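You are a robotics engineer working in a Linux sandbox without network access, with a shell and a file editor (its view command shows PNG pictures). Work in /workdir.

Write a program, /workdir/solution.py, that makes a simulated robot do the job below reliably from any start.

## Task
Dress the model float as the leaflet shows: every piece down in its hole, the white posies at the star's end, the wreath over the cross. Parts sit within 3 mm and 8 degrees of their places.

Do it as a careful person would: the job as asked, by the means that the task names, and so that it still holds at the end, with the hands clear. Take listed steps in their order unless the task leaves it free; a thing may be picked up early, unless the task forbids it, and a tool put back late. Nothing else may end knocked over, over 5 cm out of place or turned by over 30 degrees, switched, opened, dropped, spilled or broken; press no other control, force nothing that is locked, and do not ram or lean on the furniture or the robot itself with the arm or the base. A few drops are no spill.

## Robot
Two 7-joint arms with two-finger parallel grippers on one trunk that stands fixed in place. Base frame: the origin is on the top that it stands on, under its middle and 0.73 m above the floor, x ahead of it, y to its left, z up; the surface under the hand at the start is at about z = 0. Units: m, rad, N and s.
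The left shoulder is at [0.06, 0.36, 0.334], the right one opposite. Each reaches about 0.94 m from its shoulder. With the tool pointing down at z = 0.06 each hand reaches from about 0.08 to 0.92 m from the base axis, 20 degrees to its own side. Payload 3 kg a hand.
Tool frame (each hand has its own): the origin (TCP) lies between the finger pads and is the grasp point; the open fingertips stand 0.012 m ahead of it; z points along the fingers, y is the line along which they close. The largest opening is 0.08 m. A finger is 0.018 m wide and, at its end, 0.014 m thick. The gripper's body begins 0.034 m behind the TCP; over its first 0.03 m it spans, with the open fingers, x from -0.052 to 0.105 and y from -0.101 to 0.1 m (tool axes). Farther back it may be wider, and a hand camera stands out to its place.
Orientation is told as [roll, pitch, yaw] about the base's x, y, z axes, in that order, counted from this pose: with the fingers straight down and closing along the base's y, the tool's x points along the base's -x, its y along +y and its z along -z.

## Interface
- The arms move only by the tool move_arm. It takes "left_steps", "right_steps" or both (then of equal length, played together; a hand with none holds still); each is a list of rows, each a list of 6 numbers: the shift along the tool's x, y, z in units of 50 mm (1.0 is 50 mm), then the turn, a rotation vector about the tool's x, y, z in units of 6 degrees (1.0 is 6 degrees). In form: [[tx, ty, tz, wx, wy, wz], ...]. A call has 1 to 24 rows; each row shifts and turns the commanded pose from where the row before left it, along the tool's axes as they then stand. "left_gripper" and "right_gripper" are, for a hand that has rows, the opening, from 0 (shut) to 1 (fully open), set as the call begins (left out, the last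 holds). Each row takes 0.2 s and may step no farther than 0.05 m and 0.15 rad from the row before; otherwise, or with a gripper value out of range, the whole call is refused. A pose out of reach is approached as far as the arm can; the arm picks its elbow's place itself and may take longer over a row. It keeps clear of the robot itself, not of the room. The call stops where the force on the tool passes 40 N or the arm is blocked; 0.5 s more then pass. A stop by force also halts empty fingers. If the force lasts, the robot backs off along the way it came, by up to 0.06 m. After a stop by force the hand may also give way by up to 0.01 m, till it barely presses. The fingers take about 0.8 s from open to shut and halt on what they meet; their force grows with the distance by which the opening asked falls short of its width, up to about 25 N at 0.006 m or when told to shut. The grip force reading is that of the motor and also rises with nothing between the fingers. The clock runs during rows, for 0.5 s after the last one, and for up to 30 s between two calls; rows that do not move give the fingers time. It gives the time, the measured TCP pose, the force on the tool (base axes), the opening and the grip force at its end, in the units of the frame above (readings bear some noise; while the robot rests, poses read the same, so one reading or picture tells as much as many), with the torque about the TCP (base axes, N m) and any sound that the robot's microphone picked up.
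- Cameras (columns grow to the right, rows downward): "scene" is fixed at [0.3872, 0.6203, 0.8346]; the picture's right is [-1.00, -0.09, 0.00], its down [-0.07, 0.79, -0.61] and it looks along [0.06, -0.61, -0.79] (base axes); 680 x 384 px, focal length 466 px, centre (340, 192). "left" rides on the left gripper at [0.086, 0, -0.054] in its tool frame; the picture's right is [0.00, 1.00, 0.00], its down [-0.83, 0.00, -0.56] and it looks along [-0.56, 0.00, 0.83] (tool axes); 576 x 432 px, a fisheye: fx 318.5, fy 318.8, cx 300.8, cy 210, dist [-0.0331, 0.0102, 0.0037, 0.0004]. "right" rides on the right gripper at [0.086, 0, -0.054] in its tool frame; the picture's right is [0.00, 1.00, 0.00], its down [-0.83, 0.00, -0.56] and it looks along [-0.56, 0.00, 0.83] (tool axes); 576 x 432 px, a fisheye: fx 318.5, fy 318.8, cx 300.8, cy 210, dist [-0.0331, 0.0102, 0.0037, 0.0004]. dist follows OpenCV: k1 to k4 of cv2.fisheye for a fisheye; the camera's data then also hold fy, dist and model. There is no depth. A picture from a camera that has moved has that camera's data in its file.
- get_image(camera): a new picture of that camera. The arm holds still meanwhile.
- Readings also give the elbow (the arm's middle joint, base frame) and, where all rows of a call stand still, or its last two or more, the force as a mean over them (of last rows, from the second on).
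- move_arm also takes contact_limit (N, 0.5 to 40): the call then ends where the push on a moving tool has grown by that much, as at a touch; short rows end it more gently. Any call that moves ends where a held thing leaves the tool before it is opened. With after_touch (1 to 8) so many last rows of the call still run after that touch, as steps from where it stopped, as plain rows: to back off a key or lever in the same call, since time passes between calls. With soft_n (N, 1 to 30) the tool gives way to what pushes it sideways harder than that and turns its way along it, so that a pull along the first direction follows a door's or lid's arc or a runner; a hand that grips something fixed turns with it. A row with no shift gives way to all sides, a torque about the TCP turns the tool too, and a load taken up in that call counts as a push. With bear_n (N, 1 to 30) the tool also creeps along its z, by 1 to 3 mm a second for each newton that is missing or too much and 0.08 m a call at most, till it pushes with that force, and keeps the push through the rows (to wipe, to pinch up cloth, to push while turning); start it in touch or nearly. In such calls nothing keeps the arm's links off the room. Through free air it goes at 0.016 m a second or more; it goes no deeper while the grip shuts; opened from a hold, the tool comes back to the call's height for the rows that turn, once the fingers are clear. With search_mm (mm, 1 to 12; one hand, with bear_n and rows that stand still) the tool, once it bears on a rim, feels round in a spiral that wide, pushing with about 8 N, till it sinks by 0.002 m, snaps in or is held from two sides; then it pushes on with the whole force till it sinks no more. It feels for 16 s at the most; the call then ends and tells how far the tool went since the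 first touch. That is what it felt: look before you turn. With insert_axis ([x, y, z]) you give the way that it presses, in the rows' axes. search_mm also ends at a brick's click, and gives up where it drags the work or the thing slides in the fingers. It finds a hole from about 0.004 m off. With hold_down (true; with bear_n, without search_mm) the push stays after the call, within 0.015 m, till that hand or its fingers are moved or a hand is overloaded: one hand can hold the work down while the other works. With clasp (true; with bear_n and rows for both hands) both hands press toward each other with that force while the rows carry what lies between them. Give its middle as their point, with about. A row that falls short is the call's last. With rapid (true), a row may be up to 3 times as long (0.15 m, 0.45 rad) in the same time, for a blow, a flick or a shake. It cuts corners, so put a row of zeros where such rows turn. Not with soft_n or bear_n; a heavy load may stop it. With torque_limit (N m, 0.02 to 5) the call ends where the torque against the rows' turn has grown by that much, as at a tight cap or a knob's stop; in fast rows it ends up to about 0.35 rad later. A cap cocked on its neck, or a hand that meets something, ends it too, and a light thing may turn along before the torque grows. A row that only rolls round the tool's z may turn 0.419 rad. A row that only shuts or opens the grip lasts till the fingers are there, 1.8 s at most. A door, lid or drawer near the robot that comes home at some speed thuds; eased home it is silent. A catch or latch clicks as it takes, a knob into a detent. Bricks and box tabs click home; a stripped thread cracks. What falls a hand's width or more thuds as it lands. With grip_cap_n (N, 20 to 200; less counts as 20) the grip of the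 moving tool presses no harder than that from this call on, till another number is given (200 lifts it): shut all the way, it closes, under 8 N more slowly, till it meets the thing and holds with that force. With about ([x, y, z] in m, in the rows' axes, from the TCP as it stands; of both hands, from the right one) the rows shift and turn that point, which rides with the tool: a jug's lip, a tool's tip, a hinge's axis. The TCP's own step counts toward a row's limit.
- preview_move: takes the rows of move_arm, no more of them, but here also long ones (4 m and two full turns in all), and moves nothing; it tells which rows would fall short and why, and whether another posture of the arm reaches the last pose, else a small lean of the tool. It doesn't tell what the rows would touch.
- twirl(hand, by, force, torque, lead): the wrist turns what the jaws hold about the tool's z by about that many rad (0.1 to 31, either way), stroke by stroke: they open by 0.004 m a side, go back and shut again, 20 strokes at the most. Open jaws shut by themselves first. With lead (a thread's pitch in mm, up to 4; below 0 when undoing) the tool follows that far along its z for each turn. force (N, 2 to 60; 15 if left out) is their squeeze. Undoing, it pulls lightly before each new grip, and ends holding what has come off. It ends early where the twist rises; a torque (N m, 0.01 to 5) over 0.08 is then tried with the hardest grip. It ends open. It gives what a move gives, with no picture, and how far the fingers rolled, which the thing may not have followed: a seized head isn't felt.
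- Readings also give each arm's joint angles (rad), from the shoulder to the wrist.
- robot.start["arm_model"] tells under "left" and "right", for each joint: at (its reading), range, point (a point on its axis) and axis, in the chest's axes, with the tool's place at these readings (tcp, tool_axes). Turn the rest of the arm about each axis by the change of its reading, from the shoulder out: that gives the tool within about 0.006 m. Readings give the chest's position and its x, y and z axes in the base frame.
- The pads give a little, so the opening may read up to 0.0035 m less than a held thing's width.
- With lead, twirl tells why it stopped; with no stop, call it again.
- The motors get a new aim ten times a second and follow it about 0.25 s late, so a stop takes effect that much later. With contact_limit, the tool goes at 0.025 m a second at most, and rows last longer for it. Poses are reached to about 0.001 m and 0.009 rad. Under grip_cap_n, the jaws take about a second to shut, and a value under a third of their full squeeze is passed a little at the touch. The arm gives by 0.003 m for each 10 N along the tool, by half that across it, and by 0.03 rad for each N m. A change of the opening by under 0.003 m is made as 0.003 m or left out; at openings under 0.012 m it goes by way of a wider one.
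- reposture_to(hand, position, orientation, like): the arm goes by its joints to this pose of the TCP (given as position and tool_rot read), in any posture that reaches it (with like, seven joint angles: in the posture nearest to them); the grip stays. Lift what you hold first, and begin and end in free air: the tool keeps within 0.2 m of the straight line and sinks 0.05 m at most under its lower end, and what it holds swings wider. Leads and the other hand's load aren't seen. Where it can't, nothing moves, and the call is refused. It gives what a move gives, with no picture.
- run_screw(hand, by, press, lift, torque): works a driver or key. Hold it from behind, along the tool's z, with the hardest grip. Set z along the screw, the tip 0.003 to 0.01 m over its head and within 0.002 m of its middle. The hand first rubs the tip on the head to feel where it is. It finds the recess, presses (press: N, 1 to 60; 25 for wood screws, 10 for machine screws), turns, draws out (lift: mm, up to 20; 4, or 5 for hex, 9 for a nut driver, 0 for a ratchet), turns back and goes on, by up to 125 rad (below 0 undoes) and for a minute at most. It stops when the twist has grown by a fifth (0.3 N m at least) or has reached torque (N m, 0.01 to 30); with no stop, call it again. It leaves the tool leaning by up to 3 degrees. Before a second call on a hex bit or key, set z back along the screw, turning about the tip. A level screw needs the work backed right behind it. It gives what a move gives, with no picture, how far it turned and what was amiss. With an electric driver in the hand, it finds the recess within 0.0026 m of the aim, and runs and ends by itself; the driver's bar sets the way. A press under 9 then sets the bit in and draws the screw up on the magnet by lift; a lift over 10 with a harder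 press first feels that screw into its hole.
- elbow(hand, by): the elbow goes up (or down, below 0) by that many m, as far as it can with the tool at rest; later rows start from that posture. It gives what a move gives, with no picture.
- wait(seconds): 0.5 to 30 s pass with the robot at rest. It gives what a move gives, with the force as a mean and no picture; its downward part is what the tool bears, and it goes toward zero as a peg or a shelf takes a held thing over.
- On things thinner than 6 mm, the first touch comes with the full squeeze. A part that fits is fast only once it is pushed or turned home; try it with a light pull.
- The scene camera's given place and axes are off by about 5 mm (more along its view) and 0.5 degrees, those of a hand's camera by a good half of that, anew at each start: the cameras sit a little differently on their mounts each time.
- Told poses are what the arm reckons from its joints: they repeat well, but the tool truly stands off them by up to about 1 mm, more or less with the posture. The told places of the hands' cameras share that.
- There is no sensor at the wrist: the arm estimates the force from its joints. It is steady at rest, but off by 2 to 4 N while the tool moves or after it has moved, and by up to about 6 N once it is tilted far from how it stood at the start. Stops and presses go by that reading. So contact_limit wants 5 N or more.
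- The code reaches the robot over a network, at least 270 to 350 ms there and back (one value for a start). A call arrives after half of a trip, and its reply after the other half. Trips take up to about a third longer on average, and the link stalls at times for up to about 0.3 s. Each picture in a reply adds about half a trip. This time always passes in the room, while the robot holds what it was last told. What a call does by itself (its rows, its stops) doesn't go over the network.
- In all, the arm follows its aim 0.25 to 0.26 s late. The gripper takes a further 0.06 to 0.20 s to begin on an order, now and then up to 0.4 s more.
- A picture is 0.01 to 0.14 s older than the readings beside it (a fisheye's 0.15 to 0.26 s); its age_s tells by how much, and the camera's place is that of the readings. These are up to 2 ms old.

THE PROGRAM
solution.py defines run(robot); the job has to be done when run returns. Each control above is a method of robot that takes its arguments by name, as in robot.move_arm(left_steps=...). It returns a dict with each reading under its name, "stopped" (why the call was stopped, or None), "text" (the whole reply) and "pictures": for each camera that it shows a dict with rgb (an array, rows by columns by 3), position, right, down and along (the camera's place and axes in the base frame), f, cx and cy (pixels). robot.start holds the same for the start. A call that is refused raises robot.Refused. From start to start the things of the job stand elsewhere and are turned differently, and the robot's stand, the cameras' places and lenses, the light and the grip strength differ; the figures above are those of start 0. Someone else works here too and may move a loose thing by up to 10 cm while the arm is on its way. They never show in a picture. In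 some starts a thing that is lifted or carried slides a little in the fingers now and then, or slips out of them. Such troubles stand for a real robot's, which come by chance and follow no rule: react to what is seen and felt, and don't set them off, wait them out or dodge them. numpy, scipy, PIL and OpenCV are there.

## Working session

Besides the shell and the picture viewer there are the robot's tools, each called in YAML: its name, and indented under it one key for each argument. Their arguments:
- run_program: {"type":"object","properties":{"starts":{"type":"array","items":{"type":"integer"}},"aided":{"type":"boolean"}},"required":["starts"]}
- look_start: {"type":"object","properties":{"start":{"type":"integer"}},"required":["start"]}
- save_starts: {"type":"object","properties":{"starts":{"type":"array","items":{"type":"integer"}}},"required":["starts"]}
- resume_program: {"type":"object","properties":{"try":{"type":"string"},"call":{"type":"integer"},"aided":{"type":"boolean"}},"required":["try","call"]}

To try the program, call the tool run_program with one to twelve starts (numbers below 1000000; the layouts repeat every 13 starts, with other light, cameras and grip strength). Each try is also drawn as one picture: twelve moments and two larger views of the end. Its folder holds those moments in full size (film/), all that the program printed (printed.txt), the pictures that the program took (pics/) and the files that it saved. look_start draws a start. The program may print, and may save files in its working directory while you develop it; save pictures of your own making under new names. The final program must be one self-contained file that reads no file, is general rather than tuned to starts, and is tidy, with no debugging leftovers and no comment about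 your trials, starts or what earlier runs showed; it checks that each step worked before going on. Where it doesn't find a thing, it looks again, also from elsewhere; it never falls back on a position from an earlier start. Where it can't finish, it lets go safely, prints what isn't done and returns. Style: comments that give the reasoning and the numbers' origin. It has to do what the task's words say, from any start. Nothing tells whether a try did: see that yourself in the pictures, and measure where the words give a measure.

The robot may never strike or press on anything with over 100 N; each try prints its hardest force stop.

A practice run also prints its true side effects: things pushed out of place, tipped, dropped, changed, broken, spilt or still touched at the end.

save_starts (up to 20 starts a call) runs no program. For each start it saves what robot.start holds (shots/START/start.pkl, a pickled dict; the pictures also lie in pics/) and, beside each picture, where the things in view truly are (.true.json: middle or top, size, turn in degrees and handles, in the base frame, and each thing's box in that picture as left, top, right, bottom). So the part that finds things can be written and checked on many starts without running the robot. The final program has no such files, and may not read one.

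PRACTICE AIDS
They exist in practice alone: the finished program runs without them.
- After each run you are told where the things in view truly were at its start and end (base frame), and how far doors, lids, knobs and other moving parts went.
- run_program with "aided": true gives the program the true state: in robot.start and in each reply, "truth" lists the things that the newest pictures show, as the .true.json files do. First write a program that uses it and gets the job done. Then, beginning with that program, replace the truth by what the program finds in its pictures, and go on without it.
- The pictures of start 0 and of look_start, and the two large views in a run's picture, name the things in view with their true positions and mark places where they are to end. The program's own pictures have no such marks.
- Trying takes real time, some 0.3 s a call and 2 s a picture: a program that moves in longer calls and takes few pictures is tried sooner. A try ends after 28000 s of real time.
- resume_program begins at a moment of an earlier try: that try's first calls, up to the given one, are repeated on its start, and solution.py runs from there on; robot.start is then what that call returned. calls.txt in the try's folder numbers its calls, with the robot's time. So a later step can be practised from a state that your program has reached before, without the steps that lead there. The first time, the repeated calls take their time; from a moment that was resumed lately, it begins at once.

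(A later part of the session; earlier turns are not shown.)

```bash
cd /workdir && sed -n 1,240p src/60_plans.py
```

```text
# ---------------------------------------------------------------- paths

def forearm_is_clear(arm, q, heights):
    """For n postures: whether the forearm keeps off the things on the table."""
    return heights.room(arm.balls(q)[:, :7], LINK + 0.01).min(1) > LINK


def keeps_off_stand(arm, q):
    hand = carry(arm.forward(q)[0], ROUGH_HAND[ROUGH_HAND[:, 2] < -0.1])
    return (KEEP_OUT_MAP.room(arm.balls(q)[:, :7], LINK - 0.015).min(1) > 0.04) & (KEEP_OUT_MAP.room(hand, 0).min(1) > 0)


def arm_is_clear(arm, q, heights):
    return forearm_is_clear(arm, q, heights) & keeps_off_stand(arm, q)


def bulk(load):
    """Points on the hand and on what it holds, in the tool frame."""
    return ROUGH_HAND if load is None else np.vstack([ROUGH_HAND, carry(load.T, load.model.cloud[::5])])


def gap_between(arm, q, other_q):
    """For n postures of both arms: the least distance between them and what they hold, roughly."""
    tools, others = arm.forward(q)[0], arm.other.forward(other_q)[0]
    mine, theirs = arm.balls(q), arm.other.balls(other_q)
    gaps = [np.linalg.norm(mine[:, :, None] - theirs[:, None], axis=-1).min((1, 2)) - 2 * LINK]
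    for own, balls, hand, load in ((tools, mine, others, arm.load), (others, theirs, tools, arm.other.load)):
        gaps.append(OPEN_HAND.distance(carry(inv(hand), balls)).min(1) - LINK)
        if np.linalg.norm((own - hand)[:, :3, 3], axis=1).min() < 0.4:
            gaps.append(OPEN_HAND.distance(carry(inv(hand) @ own, bulk(load)[::2])).min(1))
    return np.min(gaps, axis=0)


def evenly(corners):
    """Postures at most 0.1 rad apart from each corner to the next."""
    return np.vstack([corners[0], *(np.linspace(a, b, int(np.abs(b - a).max() / 0.1) + 2)[1:] for a, b in zip(corners, corners[1:]))])


def find_path(arm, posture, heights):
    """The corners of the way across to a posture, at the lowest safe height; it is reached straight up and left straight down."""
    ends, points, other = np.array([arm.joints, posture]), bulk(arm.load), arm.other.joints[None]
    tools = np.array([arm.tool, arm.forward(ends)[0][1]])
    levels = tools[:, 2, 3].min() + np.array([0, 0.03, 0.06, 0.1, 0.14, 0.18, 0.23, 0.28, 0.34])
    (ups, spare_up), (downs, spare_down) = (arm.solve(shifted(T, np.outer(np.maximum(levels - T[2, 3], 0), UP)), q, 6)
                                            for T, q in zip(tools, ends))
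    straight = [[ups[k], downs[k]] for k in np.flatnonzero((spare_up > 0) & (spare_down > 0))]
    # If the even way is barred, one that swings out through the arm's home may be free.
    bent = [[up, np.r_[home(arm)[:6], (up[6] + down[6]) / 2], down] for up, down in straight]
    best, best_gap = None, -np.inf
    for corners in straight + bent:
        q = evenly(corners)
        swept = carry(arm.forward(q)[0], points)
        # The arm lags by a quarter second, which cuts 2 cm off the corners.
        if heights.room(swept, 0.025).min() > 0.015 and forearm_is_clear(arm, q, heights).all():
            # The robot guards against meeting itself, but may then refuse; so of the ways, the one with most room is taken.
            gap = gap_between(arm, evenly([ends[0], *corners, posture]), other).min()
            gap -= 0.1 * (KEEP_OUT_MAP.room(swept, 0).min() < 0 or not keeps_off_stand(arm, q).all())
            if gap > best_gap + 0.005:
                best, best_gap = corners, gap
            if gap > min(0.05, gap_between(arm, ends, other).min() - 0.005):
                break
    if best is None:
        raise Hitch(f"the {arm.side} arm has no free way")
    return best


def home(arm):
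    """The posture in which an arm waits: high on its own side, out of the other's way."""
    return np.array([arm.turn_toward(arm.points[0] + (0.9, 0.42 * arm.sign, 0)), 0, 0, 1.9, 0, 1.25, arm.REST[6]])


def near_foot(arm, tools):
    return np.linalg.norm(tools[..., :2, 3] - arm.points[0, :2], axis=-1) < 0.3


def waiting_postures(arm, tools):
    """The postures at home while the other hand is at these poses.

    Near this arm's foot, its wide shoulder is turned out of the way: with the upper
    arm upright, the third joint undoes the first one's turn and the hand stays where it is.
    """
    turn = np.clip(arm.turn_toward(tools[:, :3, 3]) - home(arm)[0], -2.6, 2.6) * near_foot(arm, tools)
    return home(arm) + np.outer(turn, (1, 0, -1, 0, 0, 0, 0))


def reachable(arm, tools, heights):
    """How far the joints stay from their ends, at the poses and 8 cm above them (below 0: the arm can't be there), and the postures."""
    spares, postures = np.full(len(tools), -np.inf), np.zeros((len(tools), 7))
    waiting, open_ = waiting_postures(arm.other, tools), np.arange(len(tools))
    for swivel in (0, -0.7, 0.7):
        q, spare = arm.solve(tools[open_], swivel=swivel)
        spare = np.minimum(spare, arm.solve(raised(tools[open_], 0.08), q, 6)[1])
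        # The robot's guard wants a few centimetres between the arms: 6 cm counts as 0.4 rad, which is plenty.
        room = np.where(arm_is_clear(arm, q, heights), 0.04 + 6 * gap_between(arm, q, waiting[open_]), -1.0)
        worth = np.minimum(spare, room) - 0.05 * abs(swivel)
        better = worth > spares[open_]
        spares[open_[better]], postures[open_[better]] = worth[better], q[better]
        open_ = open_[(spare > 0) & (room < np.minimum(spare, 0.3))]  # laying the elbow over may take the forearm past the trunk's post
        if not len(open_):
            break
    return spares, postures


def heading_of(tool):
    """The way that the hand's camera faces."""
    return np.arctan2(-tool[0, 1], tool[1, 1])


def viewpoint(arm, target, heading, lean, distance, heights, scenery=None):
    """A tool pose from which the camera looks at the target, as near to the wish as the arm and the things allow."""
    turn, tilt = np.mgrid[-np.pi:np.pi:24j, -0.6:0.6:5j].reshape(2, -1)
    turn -= turn[np.abs(turn).argmin()]
    looking_down = np.array([[0, 1, 0], [1, 0, 0], [0, 0, -1]])
    axes = rot(np.outer(heading + turn, UP)) @ rot(np.outer(lean + tilt, (0, -1, 0))) @ looking_down
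    reach = np.full(len(turn), float(distance))
    for _ in range(4):
        tools = pose(target - axes[:, :, 2] * reach[:, None], axes) @ inv(CAMERA)
        short = 0.017 - heights.room(carry(tools, bulk(arm.load)), 0.025).min(1)
        reach += np.clip(short + MM, 0, 0.2) / -axes[:, 2, 2]
    spare, q = reachable(arm, tools, heights)
    merit = -np.abs(turn) - 5 * tilt ** 2 - 8 * reach + 2 * np.minimum(spare, 0.4)
    if scenery:
        sight = target - axes[:, None, :, 2] * np.arange(0.05, 0.25, 0.01)[:, None]
        merit -= 3 * (np.minimum(scenery.room(sight, 0), KEEP_OUT_MAP.room(sight, 0)).min(1) < 0)
    good = (spare > 0.12) & (short < 0) & (KEEP_OUT_MAP.room(carry(tools, bulk(arm.load)), 0.02).min(1) > 0)
    if not good.any():
        raise Hitch(f"the {arm.side} camera can't be brought over that spot")
    return tools[np.argmax(np.where(good, merit, -np.inf))]


def clear_above(tool, load, heights, least):
    """The pose raised by so much at least, and till the hand and its load are over all that is near."""
    return raised(tool, max(least, 0.017 - heights.room(carry(tool, bulk(load)), 0.025).min()))


# ---------------------------------------------------------------- grips

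FINGER_GAP = 3.5 * MM  # on each side of a piece; its place is known to a millimetre or so


class Site:
    """A place for the pads: the TCP's height on the piece's axis, the width there, and the way the fingers close.

    `across` is "x" or "y" of the piece, "round" for any way round the axis, or "z" for end to end.
    """

    def __init__(self, role, height, width, across):
        self.role, self.height, self.width, self.across = role, height * MM, width * MM, across
        self.opening = min(self.width + 2 * FINGER_GAP, OPEN)


# A piece can be pushed home by its "head". From its "foot" the other hand can take its head.
# Held by any other site, it can at least be laid down where there is more room.
SITES = {
    "mound": [Site("head", 14, 54, "round"), Site("foot", -14, 17.6, "x"), Site("foot", -14, 17.6, "y")],
    "knocker": [Site("head", 23, 12, "y"), Site("foot", -2, 42, "x"), Site("other", 8.5, 41, "z")],
    "candlestick": [Site("head", 31, 18, "round"), Site("foot", 1.5, 23.5, "round"), Site("foot", -4, 23.5, "round"),
                    Site("other", 14, 52, "z")],
    "white posy": [Site("head", 45, 29, "round"), Site("foot", 17, 22.5, "round"), Site("other", 24, 72, "z")],
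    "lantern": [Site("head", 50, 28, "round"), Site("foot", 23, 24, "round"), Site("foot", 1.5, 23.5, "round")],
    "taper": [Site("head", 34, 12, "round"), Site("foot", 0, 12, "round")],
    "cross": [Site("head", 106, 13, "x"), Site("head", 100, 12, "y"), Site("foot", 15, 12, "x")],
    "wreath": [Site("head", 14, 40, "round")],
}
SITES["pink posy"] = SITES["white posy"]
PITCHES = {"head": [0] + [s * p for p in range(10, 51, 10) for s in (-1, 1)],
           "foot": [s * p for p in range(60, 181, 15) for s in (-1, 1)], "other": [0]}
RUN_IN = 0.025  # the last stretch to a piece goes along the fingers


def grips_at(kind, site, turn_step, pitches):
    """Tool poses in the piece's frame. At pitch 0 the fingers point along the axis, from the head to the pin."""
    if site.across == "z":
        frames = [rot(UP * a) @ rot((s * np.pi / 2, 0, 0)) for a in np.arange(0, 360, turn_step) * DEG for s in (-1, 1)]
        pitches = [0]
    else:
        turns = {"round": np.arange(0, 360, turn_step), "y": (0, 180), "x": (90, 270)}[site.across]
        frames = [rot(UP * a * DEG) @ FINGERS_DOWN for a in turns]
    pitched = pose((0, 0, site.height), np.array(frames)[None] @ rot(np.outer(pitches, (0, DEG, 0)))[:, None])
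    # The piece must not touch the palm, nor the fingers while they stand open.
    hand = Model(gripper_solids(site.opening), spacing=None)
    fits = hand.distance(carry(inv(pitched[:, 0]), MODELS[kind].cloud)).min(1) > 1.5 * MM
    return pitched[fits].reshape(-1, 4, 4)


def ahead(T, by):
    """The pose moved along the fingers."""
    return T @ pose(np.multiply.outer(by, UP))


def plan_handover(giver, load, heights):
    """Poses for both hands at which the other one can take the load by its head."""
    taker = giver.other
    site = SITES[load.kind][0]
    grips = load.T @ grips_at(load.kind, site, 15, [0, -12, 12])
    hand = Model(gripper_solids(load.opening), spacing=None)
    points = np.vstack([fingers(site.opening, 4), BODY[::4]])
    gaps = np.min([hand.distance(carry(ahead(grips, -back), points)).min(1) for back in (0, 0.03, 0.06)], axis=0)
    grips = grips[gaps >= min(gaps.max(), 6 * MM) - 0.1 * MM]
    if gaps.max() < 3 * MM:
        return []
    # Draw places between the arms, with the piece's head leaning to the taker.
    n = 800
    lean = rot(UP * (taker.sign * np.pi / 2 + RANDOM.uniform(-1.6, 1.6, (n, 1)))) @ rot(np.outer(RANDOM.uniform(0, 1.7, n), (0, 1, 0)))
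    pieces = pose(RANDOM.uniform((0.36, -0.1, 0.2), (0.56, 0.1, 0.36), (n, 3)), lean @ rot(UP * RANDOM.uniform(-np.pi, np.pi, (n, 1))))
    gives = pieces @ inv(load.T)
    gives = gives[(gives[:, 2, 2] < 0.1) & (gives[:, 1, 2] * taker.sign > 0.2)]
    gives = np.repeat(gives, 4, axis=0)
    takes = gives @ grips[RANDOM.integers(len(grips), size=len(gives))]
    low = np.minimum(heights.room(carry(gives, bulk(load)), 0.025).min(1), heights.room(carry(takes, ROUGH_HAND), 0.025).min(1))
    gives, takes = gives[low > 0.03], takes[low > 0.03]
    if not len(gives):
        return []
    (q_give, spare_give), (q_take, spare_take) = giver.solve(gives), taker.solve(takes)
    spare = np.min([spare_give, spare_take, giver.solve(ahead(gives, -0.08), q_give, 6)[1],
                    taker.solve(ahead(takes, -0.1), q_take, 6)[1]], axis=0)
    links = np.linalg.norm(giver.balls(q_give)[:, :, None] - taker.balls(q_take)[:, None], axis=-1).min((1, 2))
    good = (spare > 0.15) & (links > 2 * LINK + 0.05) & arm_is_clear(giver, q_give, heights) & arm_is_clear(taker, q_take, heights)
    strain = ((q_give - giver.REST) ** 2 + (q_take - taker.REST) ** 2) @ (giver.PULL + 0.03)
    merit = np.minimum(spare, 0.5) - 0.2 * strain - takes[:, 2, 3]
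    return [(gives[k], takes[k]) for k in np.argsort(-merit) if good[k]][:6]


def plan_place(arm, load, goal, near, wide):
    """The best tool pose that puts the load at the goal or turned alike, or None. `near` is a fine map of that spot.

    A piece drops its last millimetres by itself if the fingertips touch down first. One that is
    already in the fingers gets more leeway, lest a millimetre of error undo the plan it was taken by.
    """
    count, taken = TURNS[load.kind] or 36, load is arm.load
    tools = goal @ pose((0, 0, 0), rot(np.outer(np.arange(count) * 2 * np.pi / count, UP))) @ inv(load.T)
    if tools[0, 2, 2] > -np.cos((62 if taken else 56) * DEG):
        return None
    margin = clearance(near, raised(tools, (4.5 if taken else 2) * MM), load.opening)
    spare, q = reachable(arm, tools, wide)
    merit = 200 * np.minimum(margin, 6 * MM) + 2 * np.minimum(spare, 0.5) - 0.2 * np.abs(q[:, 6] - arm.joints[6])
    good = (margin >= (1 if taken else 2) * MM) & (spare > (0.08 if taken else 0.14))
    return tools[np.argmax(np.where(good, merit, -np.inf))] if good.any() else None
```

```bash
cd /workdir && sed -n 241,447p src/60_plans.py
```

```text
def squareness(site, piece_axes, tool_axes):
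    """The direction in the piece that the fingers should close along, of those that the site allows the nearest."""
    closing = tool_axes[..., :, 1]
    axis = piece_axes[:, "xyz".find(site.across)]  # "round" gives the last, z
    along = (closing @ axis)[..., None]
    return unit(closing - along * axis if site.across == "round" else along * axis)


def askew_grips(piece, site, heights):
    """Tool poses and openings that fit into corners where the hand can't line up with the piece.

    The fingers close up to 42 degrees off square, and the piece turns square as they shut. Each row of
    numbers is the hand's lean and heading, the grip's shift along the piece, and how much less deep it is.
    """
    cloud = carry(piece.T, piece.model.cloud)

    def grips(rows):
        tools = ahead(pose(carry(piece.T, np.outer(site.height + rows[:, 3], UP)), leaning(rows)), -rows[:, 4])
        x, y, z = np.abs(carry(inv(tools), cloud) + (0, 0, 0.1)).T
        passed = (x < 11.5 * MM) & (z < 0.114)
        openings = 2 * ((y * passed).max(0) + FINGER_GAP)
        skew = angle(squareness(site, piece.T[:3, :3], tools[:, :3, :3]), tools[:, :3, 1])
        return tools, openings, skew, (skew < 42 * DEG) & (openings < OPEN) & ~((z < 0.068) & (x < 56 * MM)).any(0)

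    def merit_of(rows):
        tools, openings, skew, fits = grips(rows)
        merit = -3 * skew - np.hypot(rows[:, 0], rows[:, 1]) - 60 * np.abs(rows[:, 3]) - 80 * rows[:, 4]
        body, tips = carry(tools[fits], BODY[::3]), carry(tools[fits], fingers(openings[fits], 4))
        body = np.concatenate([body, body[:, ::2] - RUN_IN * tools[fits, None, :3, 2]], 1)
        for margin, weight in ((3 * MM, 3), (4.5 * MM, 1)):
            short = np.hstack([margin + MM - heights.room(body, margin), 1.8 * MM - heights.room(tips, margin)])
            merit[fits] -= weight * np.sqrt(np.clip(short / (5 * MM), 0, 1).sum(1))
        return np.where(fits, merit, -np.inf)

    # The fingertips have to pass a round piece's axis by 3 mm, or they squeeze it out.
    slide, shallow = 0 if site.across == "z" else 5 * MM, (12 if site.across in "xy" else 9) * MM
    tools, openings, _, fits = grips(best_of(merit_of, (-0.8, -0.8, -4, -slide, 0), (0.8, 0.8, 4, slide, shallow))[0])
    return tools[fits], openings[fits]


def square_grips(piece, site, heights):
    """Tool poses and openings for all the grips that line up with the piece."""
    tools = piece.T @ grips_at(piece.kind, site, 7.5, PITCHES[site.role])
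    tools = tools[tools[:, 2, 2] < -0.5]
    # A low piece is taken a little above its axis, so that the fingertips stay off what it lies on.
    short = 1.6 * MM - heights.room(carry(tools, fingers(site.opening, 3)), 0).min(1, initial=1)
    tools = ahead(tools, np.maximum(short, 0) / tools[:, 2, 2])[short < 6 * MM]
    return tools, np.full(len(tools), site.opening)


class Load(Thing):
    """A piece in the fingers, posed in the tool frame: as it was gripped, and as it was last seen."""

    def __init__(self, piece, tool, site, opening):
        super().__init__(piece.kind, piece.model, inv(tool) @ piece.T)
        # The pads turn it square and centre it.
        self.untouched, middle = self.T, spot(self.T, UP * site.height)
        square = swing(squareness(site, self.T[:3, :3], np.eye(3)), np.eye(3)[1])
        self.T = self.gripped = pose(middle * (1, 0, 1), square) @ shifted(self.T, -middle)
        self.opening, self.support, self.misses = opening, 1.0, 0


class Pick:
    """A way to take a piece: with which arm, at which site, tool pose and opening, and how good a way it is."""

    def __init__(self, piece, arm, site, tool, opening, margin, merit):
        self.piece, self.arm, self.site, self.tool = piece, arm, site, tool
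        self.opening, self.margin, self.merit = opening, margin, merit

    @property
    def start(self):
        return ahead(self.tool, -RUN_IN)

    @property
    def load(self):
        return Load(self.piece, self.tool, self.site, self.opening)


def list_picks(piece, others, arms, grips=square_grips):
    """All ways to take the piece that keep clear of the others."""
    without, within = spot_map(others, piece.centre), Heights([piece], piece.centre, 0.1, MM)
    wide, picks = table_map(others), []
    for rank, site in enumerate(SITES[piece.kind]):
        tools, openings = grips(piece, site, without)
        before = ahead(tools, -RUN_IN)
        margin = np.minimum(clearance(without, tools, openings), clearance(without, before, openings))
        good = (margin >= 2 * MM) & (tools[:, 2, 2] < -np.cos(51 * DEG))
        good &= within.room(carry(before, fingers(openings, 3)), MM).min(1, initial=1) > 0
        # An upright hand is the easiest to place with, and its camera should look down rather than along.
        skew = angle(squareness(site, piece.T[:3, :3], tools[:, :3, :3]), tools[:, :3, 1])
        merit = (300 * np.minimum(margin, 4.5 * MM) + 50 * margin - 2.5 * angle(tools[:, :3, 2], -UP) + 0.5 * tools[:, 2, 0]
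                 - 6 * skew - 0.3 * rank - {"head": 0, "foot": 2, "other": 4}[site.role])
        best = np.argsort(np.where(good, -merit, np.inf))[:min(good.sum(), 200)]
        for arm in arms if len(best) else []:
            spare, q = reachable(arm, tools[best], wide)
            ease = 2 * np.minimum(spare, 0.4) - 0.1 * np.abs(q[:, 6] - arm.joints[6]) + arm.sign * piece.centre[1]
            picks += [Pick(piece, arm, site, tools[k], openings[k], margin[k], merit[k] + ease[i])
                      for i, k in enumerate(best) if spare[i] > 0.12]
    return picks


# ---------------------------------------------------------------- making room

def in_the_way(pick, pieces):
    """Those of the pieces that the hand would meet."""
    tools = np.array([pick.tool, pick.start])
    hand = carry(tools, np.vstack([BODY, fingers(pick.opening)])).reshape(-1, 3)
    return [piece for piece in pieces if np.linalg.norm((piece.centre - pick.piece.centre)[:2]) < 0.2
            and Heights([piece], piece.centre, 0.09, 2 * MM).room(hand, 4 * MM).min() < MM]


def roominess(heights, table, points, level):
    """How much space these places leave for the fingers (6 cm is enough) and the palm (13 cm), and to the table's edge."""
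    heights = heights.at_least(KEEP_OUT_MAP.map)
    return (2 * np.minimum(heights.apart(points, level + 0.008), 0.06) + np.minimum(heights.apart(points, level + 0.045), 0.13)
            + 3 * np.minimum(table.inside_by(points), 0.07) + 0.3 * np.minimum(table.inside_by(points), 0.2))


def plan_rest(arm, load, things, table):
    """A tool pose that lays the load on an open part of the table, as flat as the hand can lean for."""
    rows = RANDOM.uniform((-0.8, -0.8, -np.pi), (0.8, 0.8, np.pi), (3000, 3))
    tools, lean = pose((0, 0, 0), leaning(rows)), np.hypot(rows[:, 0], rows[:, 1])
    lowest = np.minimum(carry(tools @ load.T, load.model.corners)[..., 2].min(1) - 0.5 * MM,
                        carry(tools, np.vstack([fingers(load.opening, 9), BODY[::9]]))[..., 2].min(1) - 3 * MM)
    centres = spot(tools @ load.T, load.model.centre)
    tools = shifted(tools, -np.c_[centres[:, :2], lowest])
    tools = tools[np.argsort(centres[:, 2] - lowest + 0.004 * lean + (lean > 50 * DEG))[:100]]
    wide, spots = table_map(things), np.mgrid[0.05:0.9:0.02, -0.7:0.7:0.02, 0:1].reshape(3, -1).T
    merit = (roominess(wide, table, spots, 0) - 0.05 * np.linalg.norm(spots - arm.tool[:3, 3], axis=1)
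             - 0.5 * np.maximum(np.abs(np.linalg.norm((spots - arm.points[0])[:, :2], axis=1) - 0.5) - 0.17, 0))
    for _ in range(8):
        place = spots[merit.argmax()]
        there = shifted(tools, place)
        near = spot_map(things, place)
        spare = reachable(arm, there, wide)[0] * (near.room(carry(there @ load.T, load.model.cloud), 0.01).min(1) > 0)
        good = np.flatnonzero((spare > 0.2) & (clearance(near, there, load.opening) >= 2 * MM))
        if len(good):
            return there[good[0]]
        merit[np.linalg.norm(spots - place, axis=1) < 0.06] = -np.inf
    raise Hitch(f"there is no room to lay the {load.kind} down")


class Push:
    """A way to shove a piece with a fingertip: the hand comes down at the tool pose and moves by the stroke."""

    def __init__(self, piece, arm, tool, opening, stroke, merit):
        self.piece, self.arm, self.tool, self.opening, self.stroke, self.merit = piece, arm, tool, opening, stroke, merit

    @property
    def start(self):
        return self.tool


def list_strokes(piece, others, near, table):
    """Level shifts that are open to the piece, each with the room that it wins; the best first."""
    axis, cloud = piece.T[:3, 2], carry(piece.T, piece.model.cloud)
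    turns = np.arange(48) * 7.5 * DEG + np.arctan2(axis[1], axis[0])
    strokes = np.stack([np.cos(turns), np.sin(turns), 0 * turns], 1)[:, None] * np.arange(1, 10)[:, None] * 0.01
    # Shrunk by 3 mm, a wall doesn't bar the way of a piece that slides along it.
    sunk = min(near.room(cloud, -3 * MM).min(), 0) - 3 * MM
    free = np.cumprod(near.room(cloud + strokes[:, :, None], -3 * MM).min(2) > sunk, axis=1) > 0
    points = carry(piece.T, np.outer([site.height for site in SITES[piece.kind][:2]], UP))
    wide, level = table_map(others), cloud[:, 2].min()
    won = (roominess(wide, table, points + strokes[:, :, None], level) - roominess(wide, table, points, level)).mean(2)
    if not TURNS[piece.kind] and abs(axis[2]) < 0.5:  # pushed from the side, a round piece rolls on and on
        won *= np.where(np.abs(np.sin(turns - turns[0])) < 0.3, 1, 0.3)[:, None]
    won = np.where(free, won - 0.1 * np.linalg.norm(strokes, axis=2), 0)
    return [(strokes[k, won[k].argmax()], won[k].max()) for k in np.argsort(-won.max(1)) if won[k].max() > 0.025]


def list_pushes(piece, others, arms, table):
    """Ways to shove the piece to where there is more room.

    The hand comes down as far as it can. Each row of numbers is its lean and heading, its
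    opening, and where one fingertip stands: along the stroke and across it, from the piece's middle.
    """
    without, within = spot_map(others, piece.centre), Heights([piece], piece.centre, 0.24, MM)
    wide, pushes = table_map(others), []
    for stroke, won in list_strokes(piece, others, without, table)[:10]:
        way, side = unit(stroke), np.cross(UP, unit(stroke))
        passed, soon = without.along(stroke).at_least(within.map), within.along(way * 9 * MM)

        def hands(rows, every):
            openings = np.where(rows[:, 3] > 0.012, rows[:, 3], 0)
            tools = pose(piece.centre + rows[:, 4:] @ [way, side], leaning(rows))
            tools = shifted(tools, -tools[:, :3, 1] * (openings[:, None] / 2 + 7 * MM) - tools[:, :3, 2] * 12 * MM)
            tips = carry(tools, fingers(openings, every))
            lift = np.outer(-np.minimum(passed.room(carry(tools, BODY[::every]), 3 * MM).min(1) - 3 * MM,
                                        passed.room(tips, 3 * MM).min(1) - 1.5 * MM), UP)
            tips += lift[:, None]
            bite = -soon.room(tips, 0)
            touch = bite > 0
            off_line = np.abs((((tips - piece.centre) @ side) * touch).sum(1)) / np.maximum(touch.sum(1), 1)
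            merit = np.minimum(bite.max(1), 10 * MM) - 0.5 * off_line - 0.003 * np.hypot(rows[:, 0], rows[:, 1])
            return shifted(tools, lift), openings, merit - 0.2 * np.maximum(np.abs(rows[:, 5]) - 0.01, 0)

        rows = best_of(lambda rows: hands(rows, 3)[2], (-0.7, -0.7, -4, -0.02, -piece.model.radius - 0.02, -0.02),
                       (0.7, 0.7, 4, 0.06, piece.model.radius, 0.02))[0]
        tools, openings, merit = hands(rows, 1)
        good = np.flatnonzero(merit > 2 * MM)
        for arm in arms if len(good) else []:
            spare = np.minimum(reachable(arm, tools[good], wide)[0], reachable(arm, shifted(tools[good], stroke), wide)[0])
            pushes += [Push(piece, arm, tools[k], openings[k], stroke, 300 * merit[k] + 20 * won) for k in good[spare > 0.12]]
        if len(pushes) > 40:
            break
    return pushes
```

```bash
cd /workdir && cat src/70_job.py
```

```text
# ---------------------------------------------------------------- the job

# The sweep over the table: the spot that a camera looks at, its heading (degrees) and its lean (rad).
# Each part of the table shows in three pictures or more, and the headings differ enough to calibrate by.
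SWEEP = {"right": [(0.66, -0.3, 45, 0), (0.7, -0.15, 0, 0.15), (0.55, -0.38, -45, 0),
                   (0.43, 0, -60, 0.1), (0.43, 0, 45, 0), (0.43, 0.02, 110, 0.3)],
         "left": [(0.3, 0.3, 0, 0.1), (0.45, 0.02, 45, 0), (0.43, 0, -45, 0),
                  (0.4, 0.02, -120, 0.2), (0.15, 0.17, -135, 0.25), (0.2, 0.2, -45, 0)]}
# How far a piece may be from where it was gripped (tool axes), and how far from a guess once it has slid.
# The pads hold it far more truly than one picture can tell its distance or its lean.
FIRM = np.array([1 * MM, 0.7 * MM, 0.1 * MM, 0.2 * DEG, 0.2 * DEG, 2 * DEG])
SLID = np.array([2.5 * MM, 0.7 * MM, 2.5 * MM, 1 * DEG, 5 * DEG, 2 * DEG])
THINNEST = 4 * MM  # the least opening that an 8 mm pin can read
PATIENCE = 8   # setbacks in a row before a step is put off
ROUNDS = 2     # times that the steps are gone through


class Job:
    def __init__(self, robot):
        readings = dict(robot.start)
        self.arms = left, right = [Arm(robot, side, readings) for side in ("left", "right")]
        left.other, right.other = right, left
        self.scene, self.sure = None, False  # what lies where, and whether that still holds
        self.setbacks, self.tried = 0, []    # since the last success: their number, and the tool poses that the hand came down to

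    # ------------------------------------------------------------ moving and looking

    def travel(self, arm, posture, heights, opening=None):
        """Take the arm to a posture; the fingers move only once they are up."""
        corners = find_path(arm, posture, heights)
        way = list(arm.forward(np.vstack([evenly(corners), posture]))[0])
        by_joints = np.abs(np.diff(corners, axis=0)).max() > 0.5
        if (by_joints or opening and opening > arm.width + 5 * MM) and not arm.is_at(way[0], 4 * MM):
            arm.expect_free(arm.follow([way.pop(0)]))
        if by_joints:
            for corner in corners[1:]:
                arm.turn_joints(corner)
            way = way[-1:]
        if not arm.is_at(way[-1], 4 * MM) or opening is not None and abs(opening - arm.width) > 2 * MM:
            arm.expect_free(arm.follow(way, opening=opening))

    def park(self, arm, work, heights):
        """Have the arm wait at home while the other works at a pose. Its shoulder isn't turned with the other hand near it."""
        waiting = waiting_postures(arm, work[None])
        if not arm.is_at(arm.forward(waiting)[0][0], 0.03) or near_foot(arm, work) and abs(waiting[0, 0] - arm.joints[0]) > 0.3:
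            if near_foot(arm, arm.other.tool):
                self.travel(arm.other, home(arm.other), heights)
            self.travel(arm, waiting[0], heights)

    def go(self, arm, goal, heights, opening=None, work=None):
        """Take the tool to the goal, in the posture that suits the pose where it will then work."""
        work = goal if work is None else work
        posture, spare = arm.solve(goal[None], reachable(arm, work[None], heights)[1], 6)
        if spare[0] < 0:
            raise Hitch(f"the {arm.side} hand can't reach its aim")
        self.park(arm.other, work, heights)
        self.travel(arm, posture[0], heights, opening)

    def look(self, arm, expected=None):
        """A picture, in which the load is measured first: it may have slid."""
        view = arm.look()
        if arm.load:
            self.find_load(arm, view, expected)
        view.robot_parts += [holder.held for holder in self.arms if holder.load]
        return view

    def look_at(self, arm, target, heading, lean=0.45, distance=0.2, heights=None):
        """Take the camera over a target; unless told otherwise, so high that a thing that was moved isn't hit."""
        scenery = None if heights is UNSEEN else self.scene.heights()
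        heights, target = heights or self.scene.safe_heights(), np.asarray(target)
        self.go(arm, viewpoint(arm, target, heading, lean, distance, heights, scenery), heights,
                opening=None if arm.load else OPEN)
        return self.look(arm)

    def find_load(self, arm, view, expected):
        load, tool = arm.load, arm.tool
        if arm.width < THINNEST:
            arm.load = None
            raise Trouble(f"the {load.kind} has slipped out of the fingers")
        others = self.scene.around(arm.held, 0)
        best = Fit(load.model, tool @ load.gripped, [view], FIRM, tool, others, spreads=(5, 2.5, 1.5))
        if best.support < 0.65:
            # It slides between the pads and turns about the line that they close along.
            slides = RANDOM.normal(size=(1500, 6)) * (7 * MM, 0, 11 * MM, 0, 12 * DEG, 0)
            poses = tool @ pose(slides[:, :3], rot(slides[:, 3:])) @ load.gripped
            backdrop = [Backdrop(view, self.scene.table, self.scene.things)]
            guesses = list(poses[np.argsort(-judge(backdrop, load.model, poses, every=2)[0])[:6]])
            guesses += [tool @ between(load.gripped, load.untouched, share) for share in (0, 0.5, 1)]
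            guesses += [] if expected is None else [expected]
            slid = max((Fit(load.model, T, [view], SLID, tool, others, spreads=(6, 4, 2.5, 1.5)) for T in guesses),
                       key=lambda fit: fit.support)
            # A piece that hasn't slid may seem up to 3.5 mm off in such a loose fit.
            if slid.support > best.support + 0.1 and not sits_at(load.kind, slid.T, tool @ load.gripped, 3.5 * MM, 4 * DEG):
                best, load.gripped = slid, inv(tool) @ slid.T
        load.T, load.support = inv(tool) @ best.T, best.support

    # ------------------------------------------------------------ taking stock

    def survey(self):
        """Look over the whole table from above all that can stand on it, then nearer by for what is still missing."""
        sweeps = {arm: [] for arm in self.arms}
        for arm in self.arms:
            if arm.width < THINNEST:
                arm.load = None
        for arm in self.arms:
            shift = RANDOM.uniform(-25, 25) if self.scene else 0  # a second sweep shouldn't miss what the first did
            for x, y, heading, lean in SWEEP[arm.side]:
                with contextlib.suppress(Hitch):
                    sweeps[arm].append(self.look_at(arm, (x, y, 0), (heading + shift) * DEG, lean, 0.39, UNSEEN))
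            if len(sweeps[arm]) < 4:
                raise Trouble(f"the {arm.side} camera couldn't look over the table")
        views = [view for arm in self.arms for view in sweeps[arm]]
        untuned = [arm for arm in self.arms[::-1] if not arm.calibrated]
        for arm in untuned:
            arm.mount[:], arm.white[:] = np.eye(4), table_colour(sweeps[arm])
        scene = Scene(views, self.arms)
        for arm in untuned:
            calibrate(scene.float, sweeps[arm], arm.mount)
        backdrops = scene.take_stock(views, self.scene)
        self.scene = scene
        for arm in untuned:
            self.tune(arm, sweeps[arm])
        for place in scene.hiding_places(backdrops) if scene.lacks() else []:
            if scene.lacks():
                with contextlib.suppress(Hitch):
                    self.search(place)
        self.sure = True

    def tune(self, arm, far_views):
        """Near views of the float tell a camera's shift on its mount from its turn; far ones alone can't."""
        scene, facing_in = self.scene, -arm.sign * 45 * DEG
        views = [self.look_at(arm, spot(scene.float.T, (0, 0, 0.09)), facing_in + turn * DEG, lean, 0.19, scene.heights())
                 for turn, lean in ((-90, 0.5), (0, 0.3), (90, 0.5))]
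        calibrate(scene.float, far_views + views, arm.mount, scene.but(scene.float))
        for view in views:
            scene.confirm([view])
        arm.calibrated = True

    def search(self, place, guesses=()):
        """Look at a place from three sides for missing pieces, with the arm that is half stretched there."""
        scene = self.scene
        arm = min(self.arms, key=lambda arm: abs(np.linalg.norm((place - arm.points[0])[:2]) - 0.45) + bool(arm.load))
        out = place - arm.points[0]
        views = [self.look_at(arm, place, np.arctan2(out[1], out[0]) + turn * DEG, 0.35, 0.26) for turn in (-80, 0, 80)]
        scene.confirm(views)
        scene.find_pieces([Backdrop(view, scene.table, scene.things) for view in views], guesses)

    def find_again(self, piece):
        """Find a piece that was let go of or pushed; it may have rolled on."""
        missing = self.scene.missing(piece.kind)
        self.search(piece.centre, [Thing(piece.kind, piece.model, piece.T, FREE)])
        if self.scene.missing(piece.kind) >= missing:
            raise Trouble(f"the {piece.kind} isn't where it was left")

    def measure(self, piece, views):
        """Find the piece and what stands near it as this hand's camera sees them."""
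        scene = self.scene
        scene.confirm(views[-1:])
        for other in scene.loose:
            if other is not piece and np.linalg.norm(other.centre - piece.centre) < 0.16:
                fit = Fit(other.model, other.T, views, other.slack / 2, others=scene.around(other))
                if fit.count > 25 and fit.support > 0.55 and (other.slack is FLAT or len(views) > 2):
                    other.T = fit.T
        fit = scene.fit(piece, views[-1:] if piece.slack is FLAT else views, spreads=(6, 4, 2, 1.5))
        if fit.support < 0.35:
            raise Trouble(f"the {piece.kind} isn't where it was")

    def inspect(self):
        """Whether every piece shows in its place, seen from the float's four sides. Those that don't are struck out."""
        scene, views = self.scene, []
        for arm in self.arms:
            for turn in (0, 90):
                views.append(self.look_at(arm, spot(scene.float.T, (0, 0, 0.12)), -arm.sign * (45 + turn) * DEG, 0.6, 0.3))
        scene.confirm(views)
        for place, piece in list(scene.seated.items()):
            fit = Fit(piece.model, piece.T, views, FREE / 2, others=scene.around(piece), spreads=(4, 2, 1.5))
            if fit.count > 30 and (fit.support < 0.35 or not sits_at(piece.kind, fit.T, piece.T, 3 * MM)):
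                del scene.seated[place]
        return len(scene.seated) == len(PLACES)

    # ------------------------------------------------------------ taking a piece

    def best_first(self, moves):
        """Picks or pushes by their merit; those like one that led nowhere come later."""
        def merit(move):
            return move.merit - sum(0.5 + 2 * (angle(T[:3, 0], move.tool[:3, 0]) < 15 * DEG) for T in self.tried
                                    if np.linalg.norm((T - move.tool)[:3, 3]) < 0.02)
        return sorted(moves, key=merit, reverse=True)

    def choose_pick(self, pieces, places, arms):
        """The best way to take one of the pieces that leads on to one of the places; else one to lay it down by."""
        scene, spare, seen = self.scene, [], set()
        for grips in (square_grips, askew_grips):
            picks = self.best_first([pick for piece in pieces for pick in list_picks(piece, scene.but(piece), arms, grips)])
            for pick in picks if places else []:
                load = pick.load
                like = (pick.arm, pick.site, *np.round(load.T[:3, 2], 1), round(load.T[2, 3] / (3 * MM)),
                        *np.round(load.T[:3, 0] * bool(TURNS[load.kind]), 1))
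                if like not in seen and len(seen) < 40:
                    seen.add(like)
                    if (pick.site.role == "head" and self.choose_place(pick.arm, load, places)
                            or pick.site.role == "foot" and plan_handover(pick.arm, load, scene.safe_heights())):
                        return pick
            spare += picks
            if any(pick.margin > 3 * MM for pick in spare):
                break
        for pick in spare:  # only a hand that stands across the piece by 40 degrees can lean far enough to lay it flat
            pick.merit += 4 * min(angle(pick.tool[:3, 2], -pick.piece.T[:3, 2]), 45 * DEG)
        return next(iter(self.best_first(spare)), None)

    def choose_push(self, piece, arms):
        if piece.T[2, 2] > 0.99 and piece.T[2, 3] > 0.015:  # it stands in a hole
            return None
        return next(iter(self.best_first(list_pushes(piece, self.scene.but(piece), arms, self.scene.table))), None)

    def choose_clearing(self, piece):
        """A pick or a push that takes a neighbour out of the hand's way to the piece."""
        scene = self.scene
        fixed, neighbours = [*scene.fixtures, *scene.seated.values()], [other for other in scene.loose if other is not piece]
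        picks = [pick for grips in (square_grips, askew_grips) for pick in list_picks(piece, fixed, self.arms, grips)]
        crowds = sorted((in_the_way(pick, neighbours) for pick in self.best_first(picks)[:60]), key=len)
        for other in dict.fromkeys(other for crowd in crowds for other in crowd):
            if move := self.choose_pick([other], [], self.arms) or self.choose_push(other, self.arms):
                return move
        return None

    def hover(self, move, choose):
        """Measure a piece from near by, choose the move anew and bring the hand over its start. Gives that move, or None."""
        arm, piece, scene = move.arm, move.piece, self.scene
        self.tried.append(move.tool)
        # One view places a piece that rests on a known level; a leaning one needs views from several sides.
        views = [self.look_at(arm, piece.centre, heading_of(move.tool) + turn * DEG)
                 for turn in ((0,) if piece.slack is FLAT else (-70, 70, 0))]
        self.measure(piece, views)
        for _ in range(3):
            self.tried.pop()
            if not (move := choose()):
                raise Hitch(f"seen from near by, the {piece.kind} can't be got at")
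            self.tried.append(move.tool)
            self.go(arm, clear_above(move.start, None, scene.heights(), 0.03), scene.heights(), move.opening, move.tool)
            before, point = piece.T, spot(inv(piece.T), move.tool[:3, 3])
            views.append(self.look(arm))
            self.measure(piece, views)
            shift = spot(piece.T - before, point)
            if np.linalg.norm(shift) < 2 * MM:
                break
        move.tool = shifted(move.tool, shift)
        return move

    def take(self, pick, places):
        arm, piece = pick.arm, pick.piece
        pick = self.hover(pick, lambda: self.choose_pick([piece], places, [arm]))
        if not arm.feel_to([pick.start, pick.tool]):
            arm.withdraw(ahead(arm.tool, -0.01))
            raise Trouble(f"the hand met something on its way to the {piece.kind}")
        self.close_on(arm, piece, pick.site, pick.opening)
        self.scene.loose.remove(piece)
        arm.withdraw(raised(arm.tool, 0.03))
        self.look(arm)

    def close_on(self, arm, piece, site, opening):
        arm.grip(0)
        # The pads give by up to 3.5 mm; a piece that is gripped askew may turn square only once it is lifted.
        if not site.width - 6 * MM < arm.width < max(site.width + 5 * MM, opening - 4 * MM):
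            arm.grip(opening)
            arm.withdraw(ahead(arm.tool, -RUN_IN))
            raise Trouble(f"the fingers didn't close on the {piece.kind} as they should")
        arm.load = Load(piece, arm.tool, site, opening)

    def push(self, push):
        arm, piece = push.arm, push.piece
        push = self.hover(push, lambda: self.choose_push(piece, [arm]))
        if not arm.feel_to([push.tool]):
            arm.withdraw(raised(arm.tool, 0.02))
            raise Trouble(f"the hand met something on its way down to the {piece.kind}")
        arm.feel_to([shifted(push.tool, push.stroke)])
        piece.T = shifted(piece.T, (arm.tool - push.tool)[:3, 3] * (1, 1, 0))
        back = shifted(arm.tool, -4 * MM * unit(push.stroke))
        arm.follow([back, raised(back, 0.03)], step=0.006, preview=False)
        self.scene.loose.remove(piece)
        self.find_again(piece)

    def lay_down(self, arm):
        scene, load = self.scene, arm.load
        tool = plan_rest(arm, load, scene.things, scene.table)
        scene.confirm([self.look_at(arm, spot(tool @ load.T, load.model.centre), heading_of(tool))])
        tool = plan_rest(arm, load, scene.things, scene.table)  # it may have slid on the way
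        self.go(arm, clear_above(tool, load, scene.heights(), 0.02), scene.heights(), work=tool)
        arm.feel_to([tool])
        piece, arm.load = arm.held, None
        arm.grip(max(load.opening, arm.width + 2 * FINGER_GAP))
        arm.withdraw(raised(arm.tool, 0.04))
        self.find_again(piece)

    def hand_over(self, giver, give, take):
        """The other hand takes the piece by its head, from where its own camera sees it."""
        taker, load, site, heights = giver.other, giver.load, SITES[giver.load.kind][0], self.scene.safe_heights()
        planned, grip = load.T, inv(give @ load.T) @ take
        self.go(giver, give, heights)
        self.look(giver)
        if not sits_at(load.kind, load.T, planned, 2.5 * MM):
            return  # it has slid, so the meeting is planned anew
        piece, views = giver.held, []
        self.travel(taker, taker.solve(ahead(piece.T @ grip, -0.09)[None], taker.solve(take[None])[0], 6)[0][0], heights, site.opening)
        try:
            for back in (0.035, 0):
                views.append(taker.look())
                fit = Fit(piece.model, giver.held.T, views, np.array([2.5 * MM] * 3 + [2 * DEG] * 3), spreads=(6, 4, 2, 1.5))
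                if fit.support < 0.35:
                    raise Hitch(f"the {load.kind} isn't where the {giver.side} hand should hold it")
                piece.T = fit.T if TURNS[load.kind] else turned_like(fit.T, piece.T, 0)
                if not taker.feel_to([ahead(piece.T @ grip, -back)]):
                    raise Hitch("the hands met")
            self.close_on(taker, piece, site, site.opening)
        except Trouble:
            taker.withdraw(ahead(take, -0.1), step=0.02)
            self.look(giver)
            raise
        giver.load = None
        giver.grip(load.opening + 4 * MM)
        giver.withdraw(ahead(giver.tool, -0.08), step=0.02)
        self.look(taker)

    # ------------------------------------------------------------ putting it in

    def choose_place(self, arm, load, places):
        """The first of the places that the load can be put into, and the tool's pose for that."""
        scene = self.scene
        for place in places:
            if place.kind == load.kind:
                goal = scene.goal(place)
                tool = plan_place(arm, load, goal, spot_map(scene.things, goal[:3, 3]), scene.heights())
                if tool is not None:
                    return place, tool
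        return None

    def measure_goal(self, place, view):
        """Where the piece is to end as this camera sees it; what carries it stands a little loose in its own hole."""
        scene = self.scene
        scene.confirm([view])
        if not place.on:
            return scene.goal(place)
        carrier = scene.seated[place.on]
        play = np.array([MM, MM, 1e-6, 1 * DEG, 1 * DEG, 3 * DEG])
        fit = Fit(carrier.model, carrier.T, [view], play, carrier.T, scene.around(carrier), spreads=(4, 2, 1.5))
        return (fit.T if fit.support > 0.4 else carrier.T) @ inv(place.on.T) @ place.T

    def seat(self, arm, place, tool):
        scene, load = self.scene, arm.load
        scene.confirm([self.look_at(arm, scene.goal(place)[:3, 3], heading_of(tool))])
        if not (choice := self.choose_place(arm, load, [place])):
            return
        goal, tool = scene.goal(place), choice[1]
        near = spot_map(scene.things, goal[:3, 3])
        depth = -near.room(carry(goal, load.model.cloud), MM).min()  # how far it has to go in
        # A square peg that didn't go in is tried turned a little, one way and then the other.
        twist = flat_pose(0, 0, 0, bool(TURNS[load.kind]) * (0, 0, 3, -3, 6, -6)[load.misses % 6] * DEG)
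        self.go(arm, clear_above(tool, load, scene.heights(), depth + 0.02), scene.heights(), work=tool)
        for lift in (depth + 4 * MM, -2 * MM):
            goal = turned_like(self.measure_goal(place, self.look(arm)), arm.held.T, TURNS[load.kind])
            tool = goal @ twist @ inv(load.T)
            if not clearance(near, raised(tool, 6 * MM)[None], load.opening)[0]:
                return  # it has slid, so the way in is planned anew
            arm.feel_to([raised(tool, max(depth + 4 * MM, arm.tool[2, 3] - tool[2, 3])), raised(tool, lift)], step=0.02 if lift > 0 else 0.004)
        if arm.tool[2, 3] - tool[2, 3] > 5 * MM:  # on the rim it would stand 12 mm high
            arm.feel_for_hole()
        self.look(arm, expected=goal)
        if not sits_at(load.kind, arm.held.T @ inv(twist), goal, 5.5 * MM, 8 * DEG):
            arm.withdraw(raised(arm.tool, depth + 0.02))
            load.misses += 1
            raise Hitch(f"the {load.kind} doesn't go into its place")
        arm.load = None
        arm.grip(load.opening)
        arm.withdraw(raised(arm.tool, 0.05), step=0.0125)
        view = self.look(arm)
        piece = Thing(load.kind, load.model, goal, SETTLED * (1, 1, 1, 1, 1, 4))
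        fit = scene.fit(piece, [view], spreads=(4, 2, 1.5))
        if fit.support < 0.35 or not sits_at(load.kind, piece.T, goal, 2.5 * MM):
            raise Trouble(f"the {load.kind} didn't stay in its place")
        scene.seat(place)

    # ------------------------------------------------------------ the whole

    def due(self, step):
        """The step's open places that can be filled; after three setbacks another one comes first."""
        seated = self.scene.seated
        places = [place for place in PLACES if place.step == step and place not in seated and (not place.on or place.on in seated)]
        turn = self.setbacks // 3 % max(len(places), 1)
        return places[turn:] + places[:turn]

    def advance(self, places):
        """Do the next thing toward filling one of the places."""
        scene = self.scene
        if arm := next((arm for arm in self.arms if arm.load), None):
            wanted = arm.load.support > 0.4 and arm.load.misses < 6 and any(place.kind == arm.load.kind for place in places)
            if wanted and (choice := self.choose_place(arm, arm.load, places)):
                self.seat(arm, *choice)
            elif wanted and (meetings := plan_handover(arm, arm.load, scene.safe_heights())):
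                self.hand_over(arm, *meetings[RANDOM.integers(len(meetings)) if self.setbacks else 0])
            else:
                self.lay_down(arm)
            return
        pieces = [piece for piece in scene.loose if any(piece.kind == place.kind for place in places)]
        if not pieces:
            raise Trouble(f"no {places[0].kind} is to be seen")
        move = self.choose_pick(pieces, places, self.arms)
        for piece in pieces:
            move = move or self.choose_push(piece, self.arms) or self.choose_clearing(piece)
        if isinstance(move, Pick):
            self.take(move, places if move.piece in pieces else [])
        elif move:
            self.push(move)
        else:
            self.search(pieces[0].centre)
            raise Hitch(f"the {pieces[0].kind} can't be got at")

    def fill(self, step):
        """Fill the places of one step of the leaflet. After a trouble, and after every fourth hitch, the table is surveyed anew."""
        self.setbacks, self.tried, moves = 0, [], 0
        while self.setbacks < PATIENCE and moves < 3 * PATIENCE:
            try:
                if not self.sure:
                    self.survey()
                if not (places := self.due(step)):
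                    return
                self.advance(places)
                moves += 1
                if len(self.due(step)) < len(places):
                    self.setbacks, self.tried, moves = 0, [], 0
            except Trouble as trouble:
                print(f"Setback: {trouble}.")
                self.setbacks += 1
                self.sure = self.sure and isinstance(trouble, Hitch) and self.setbacks % 4 > 0

    def run(self):
        for _ in range(ROUNDS):
            for step in sorted({place.step for place in PLACES}):
                self.fill(step)
            with contextlib.suppress(Trouble):
                if self.scene and self.inspect():
                    break
            self.sure = False
        for arm in self.arms:
            with contextlib.suppress(Trouble):
                if arm.load:
                    self.lay_down(arm)
            with contextlib.suppress(Trouble):
                self.park(arm, arm.other.tool, UNSEEN)
        left_open = [place.kind for place in PLACES if not self.scene or place not in self.scene.seated]
        print("Not in place: " + ", ".join(left_open) + "." if left_open else "The float is dressed.")


def run(robot):
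    Job(robot).run()
```

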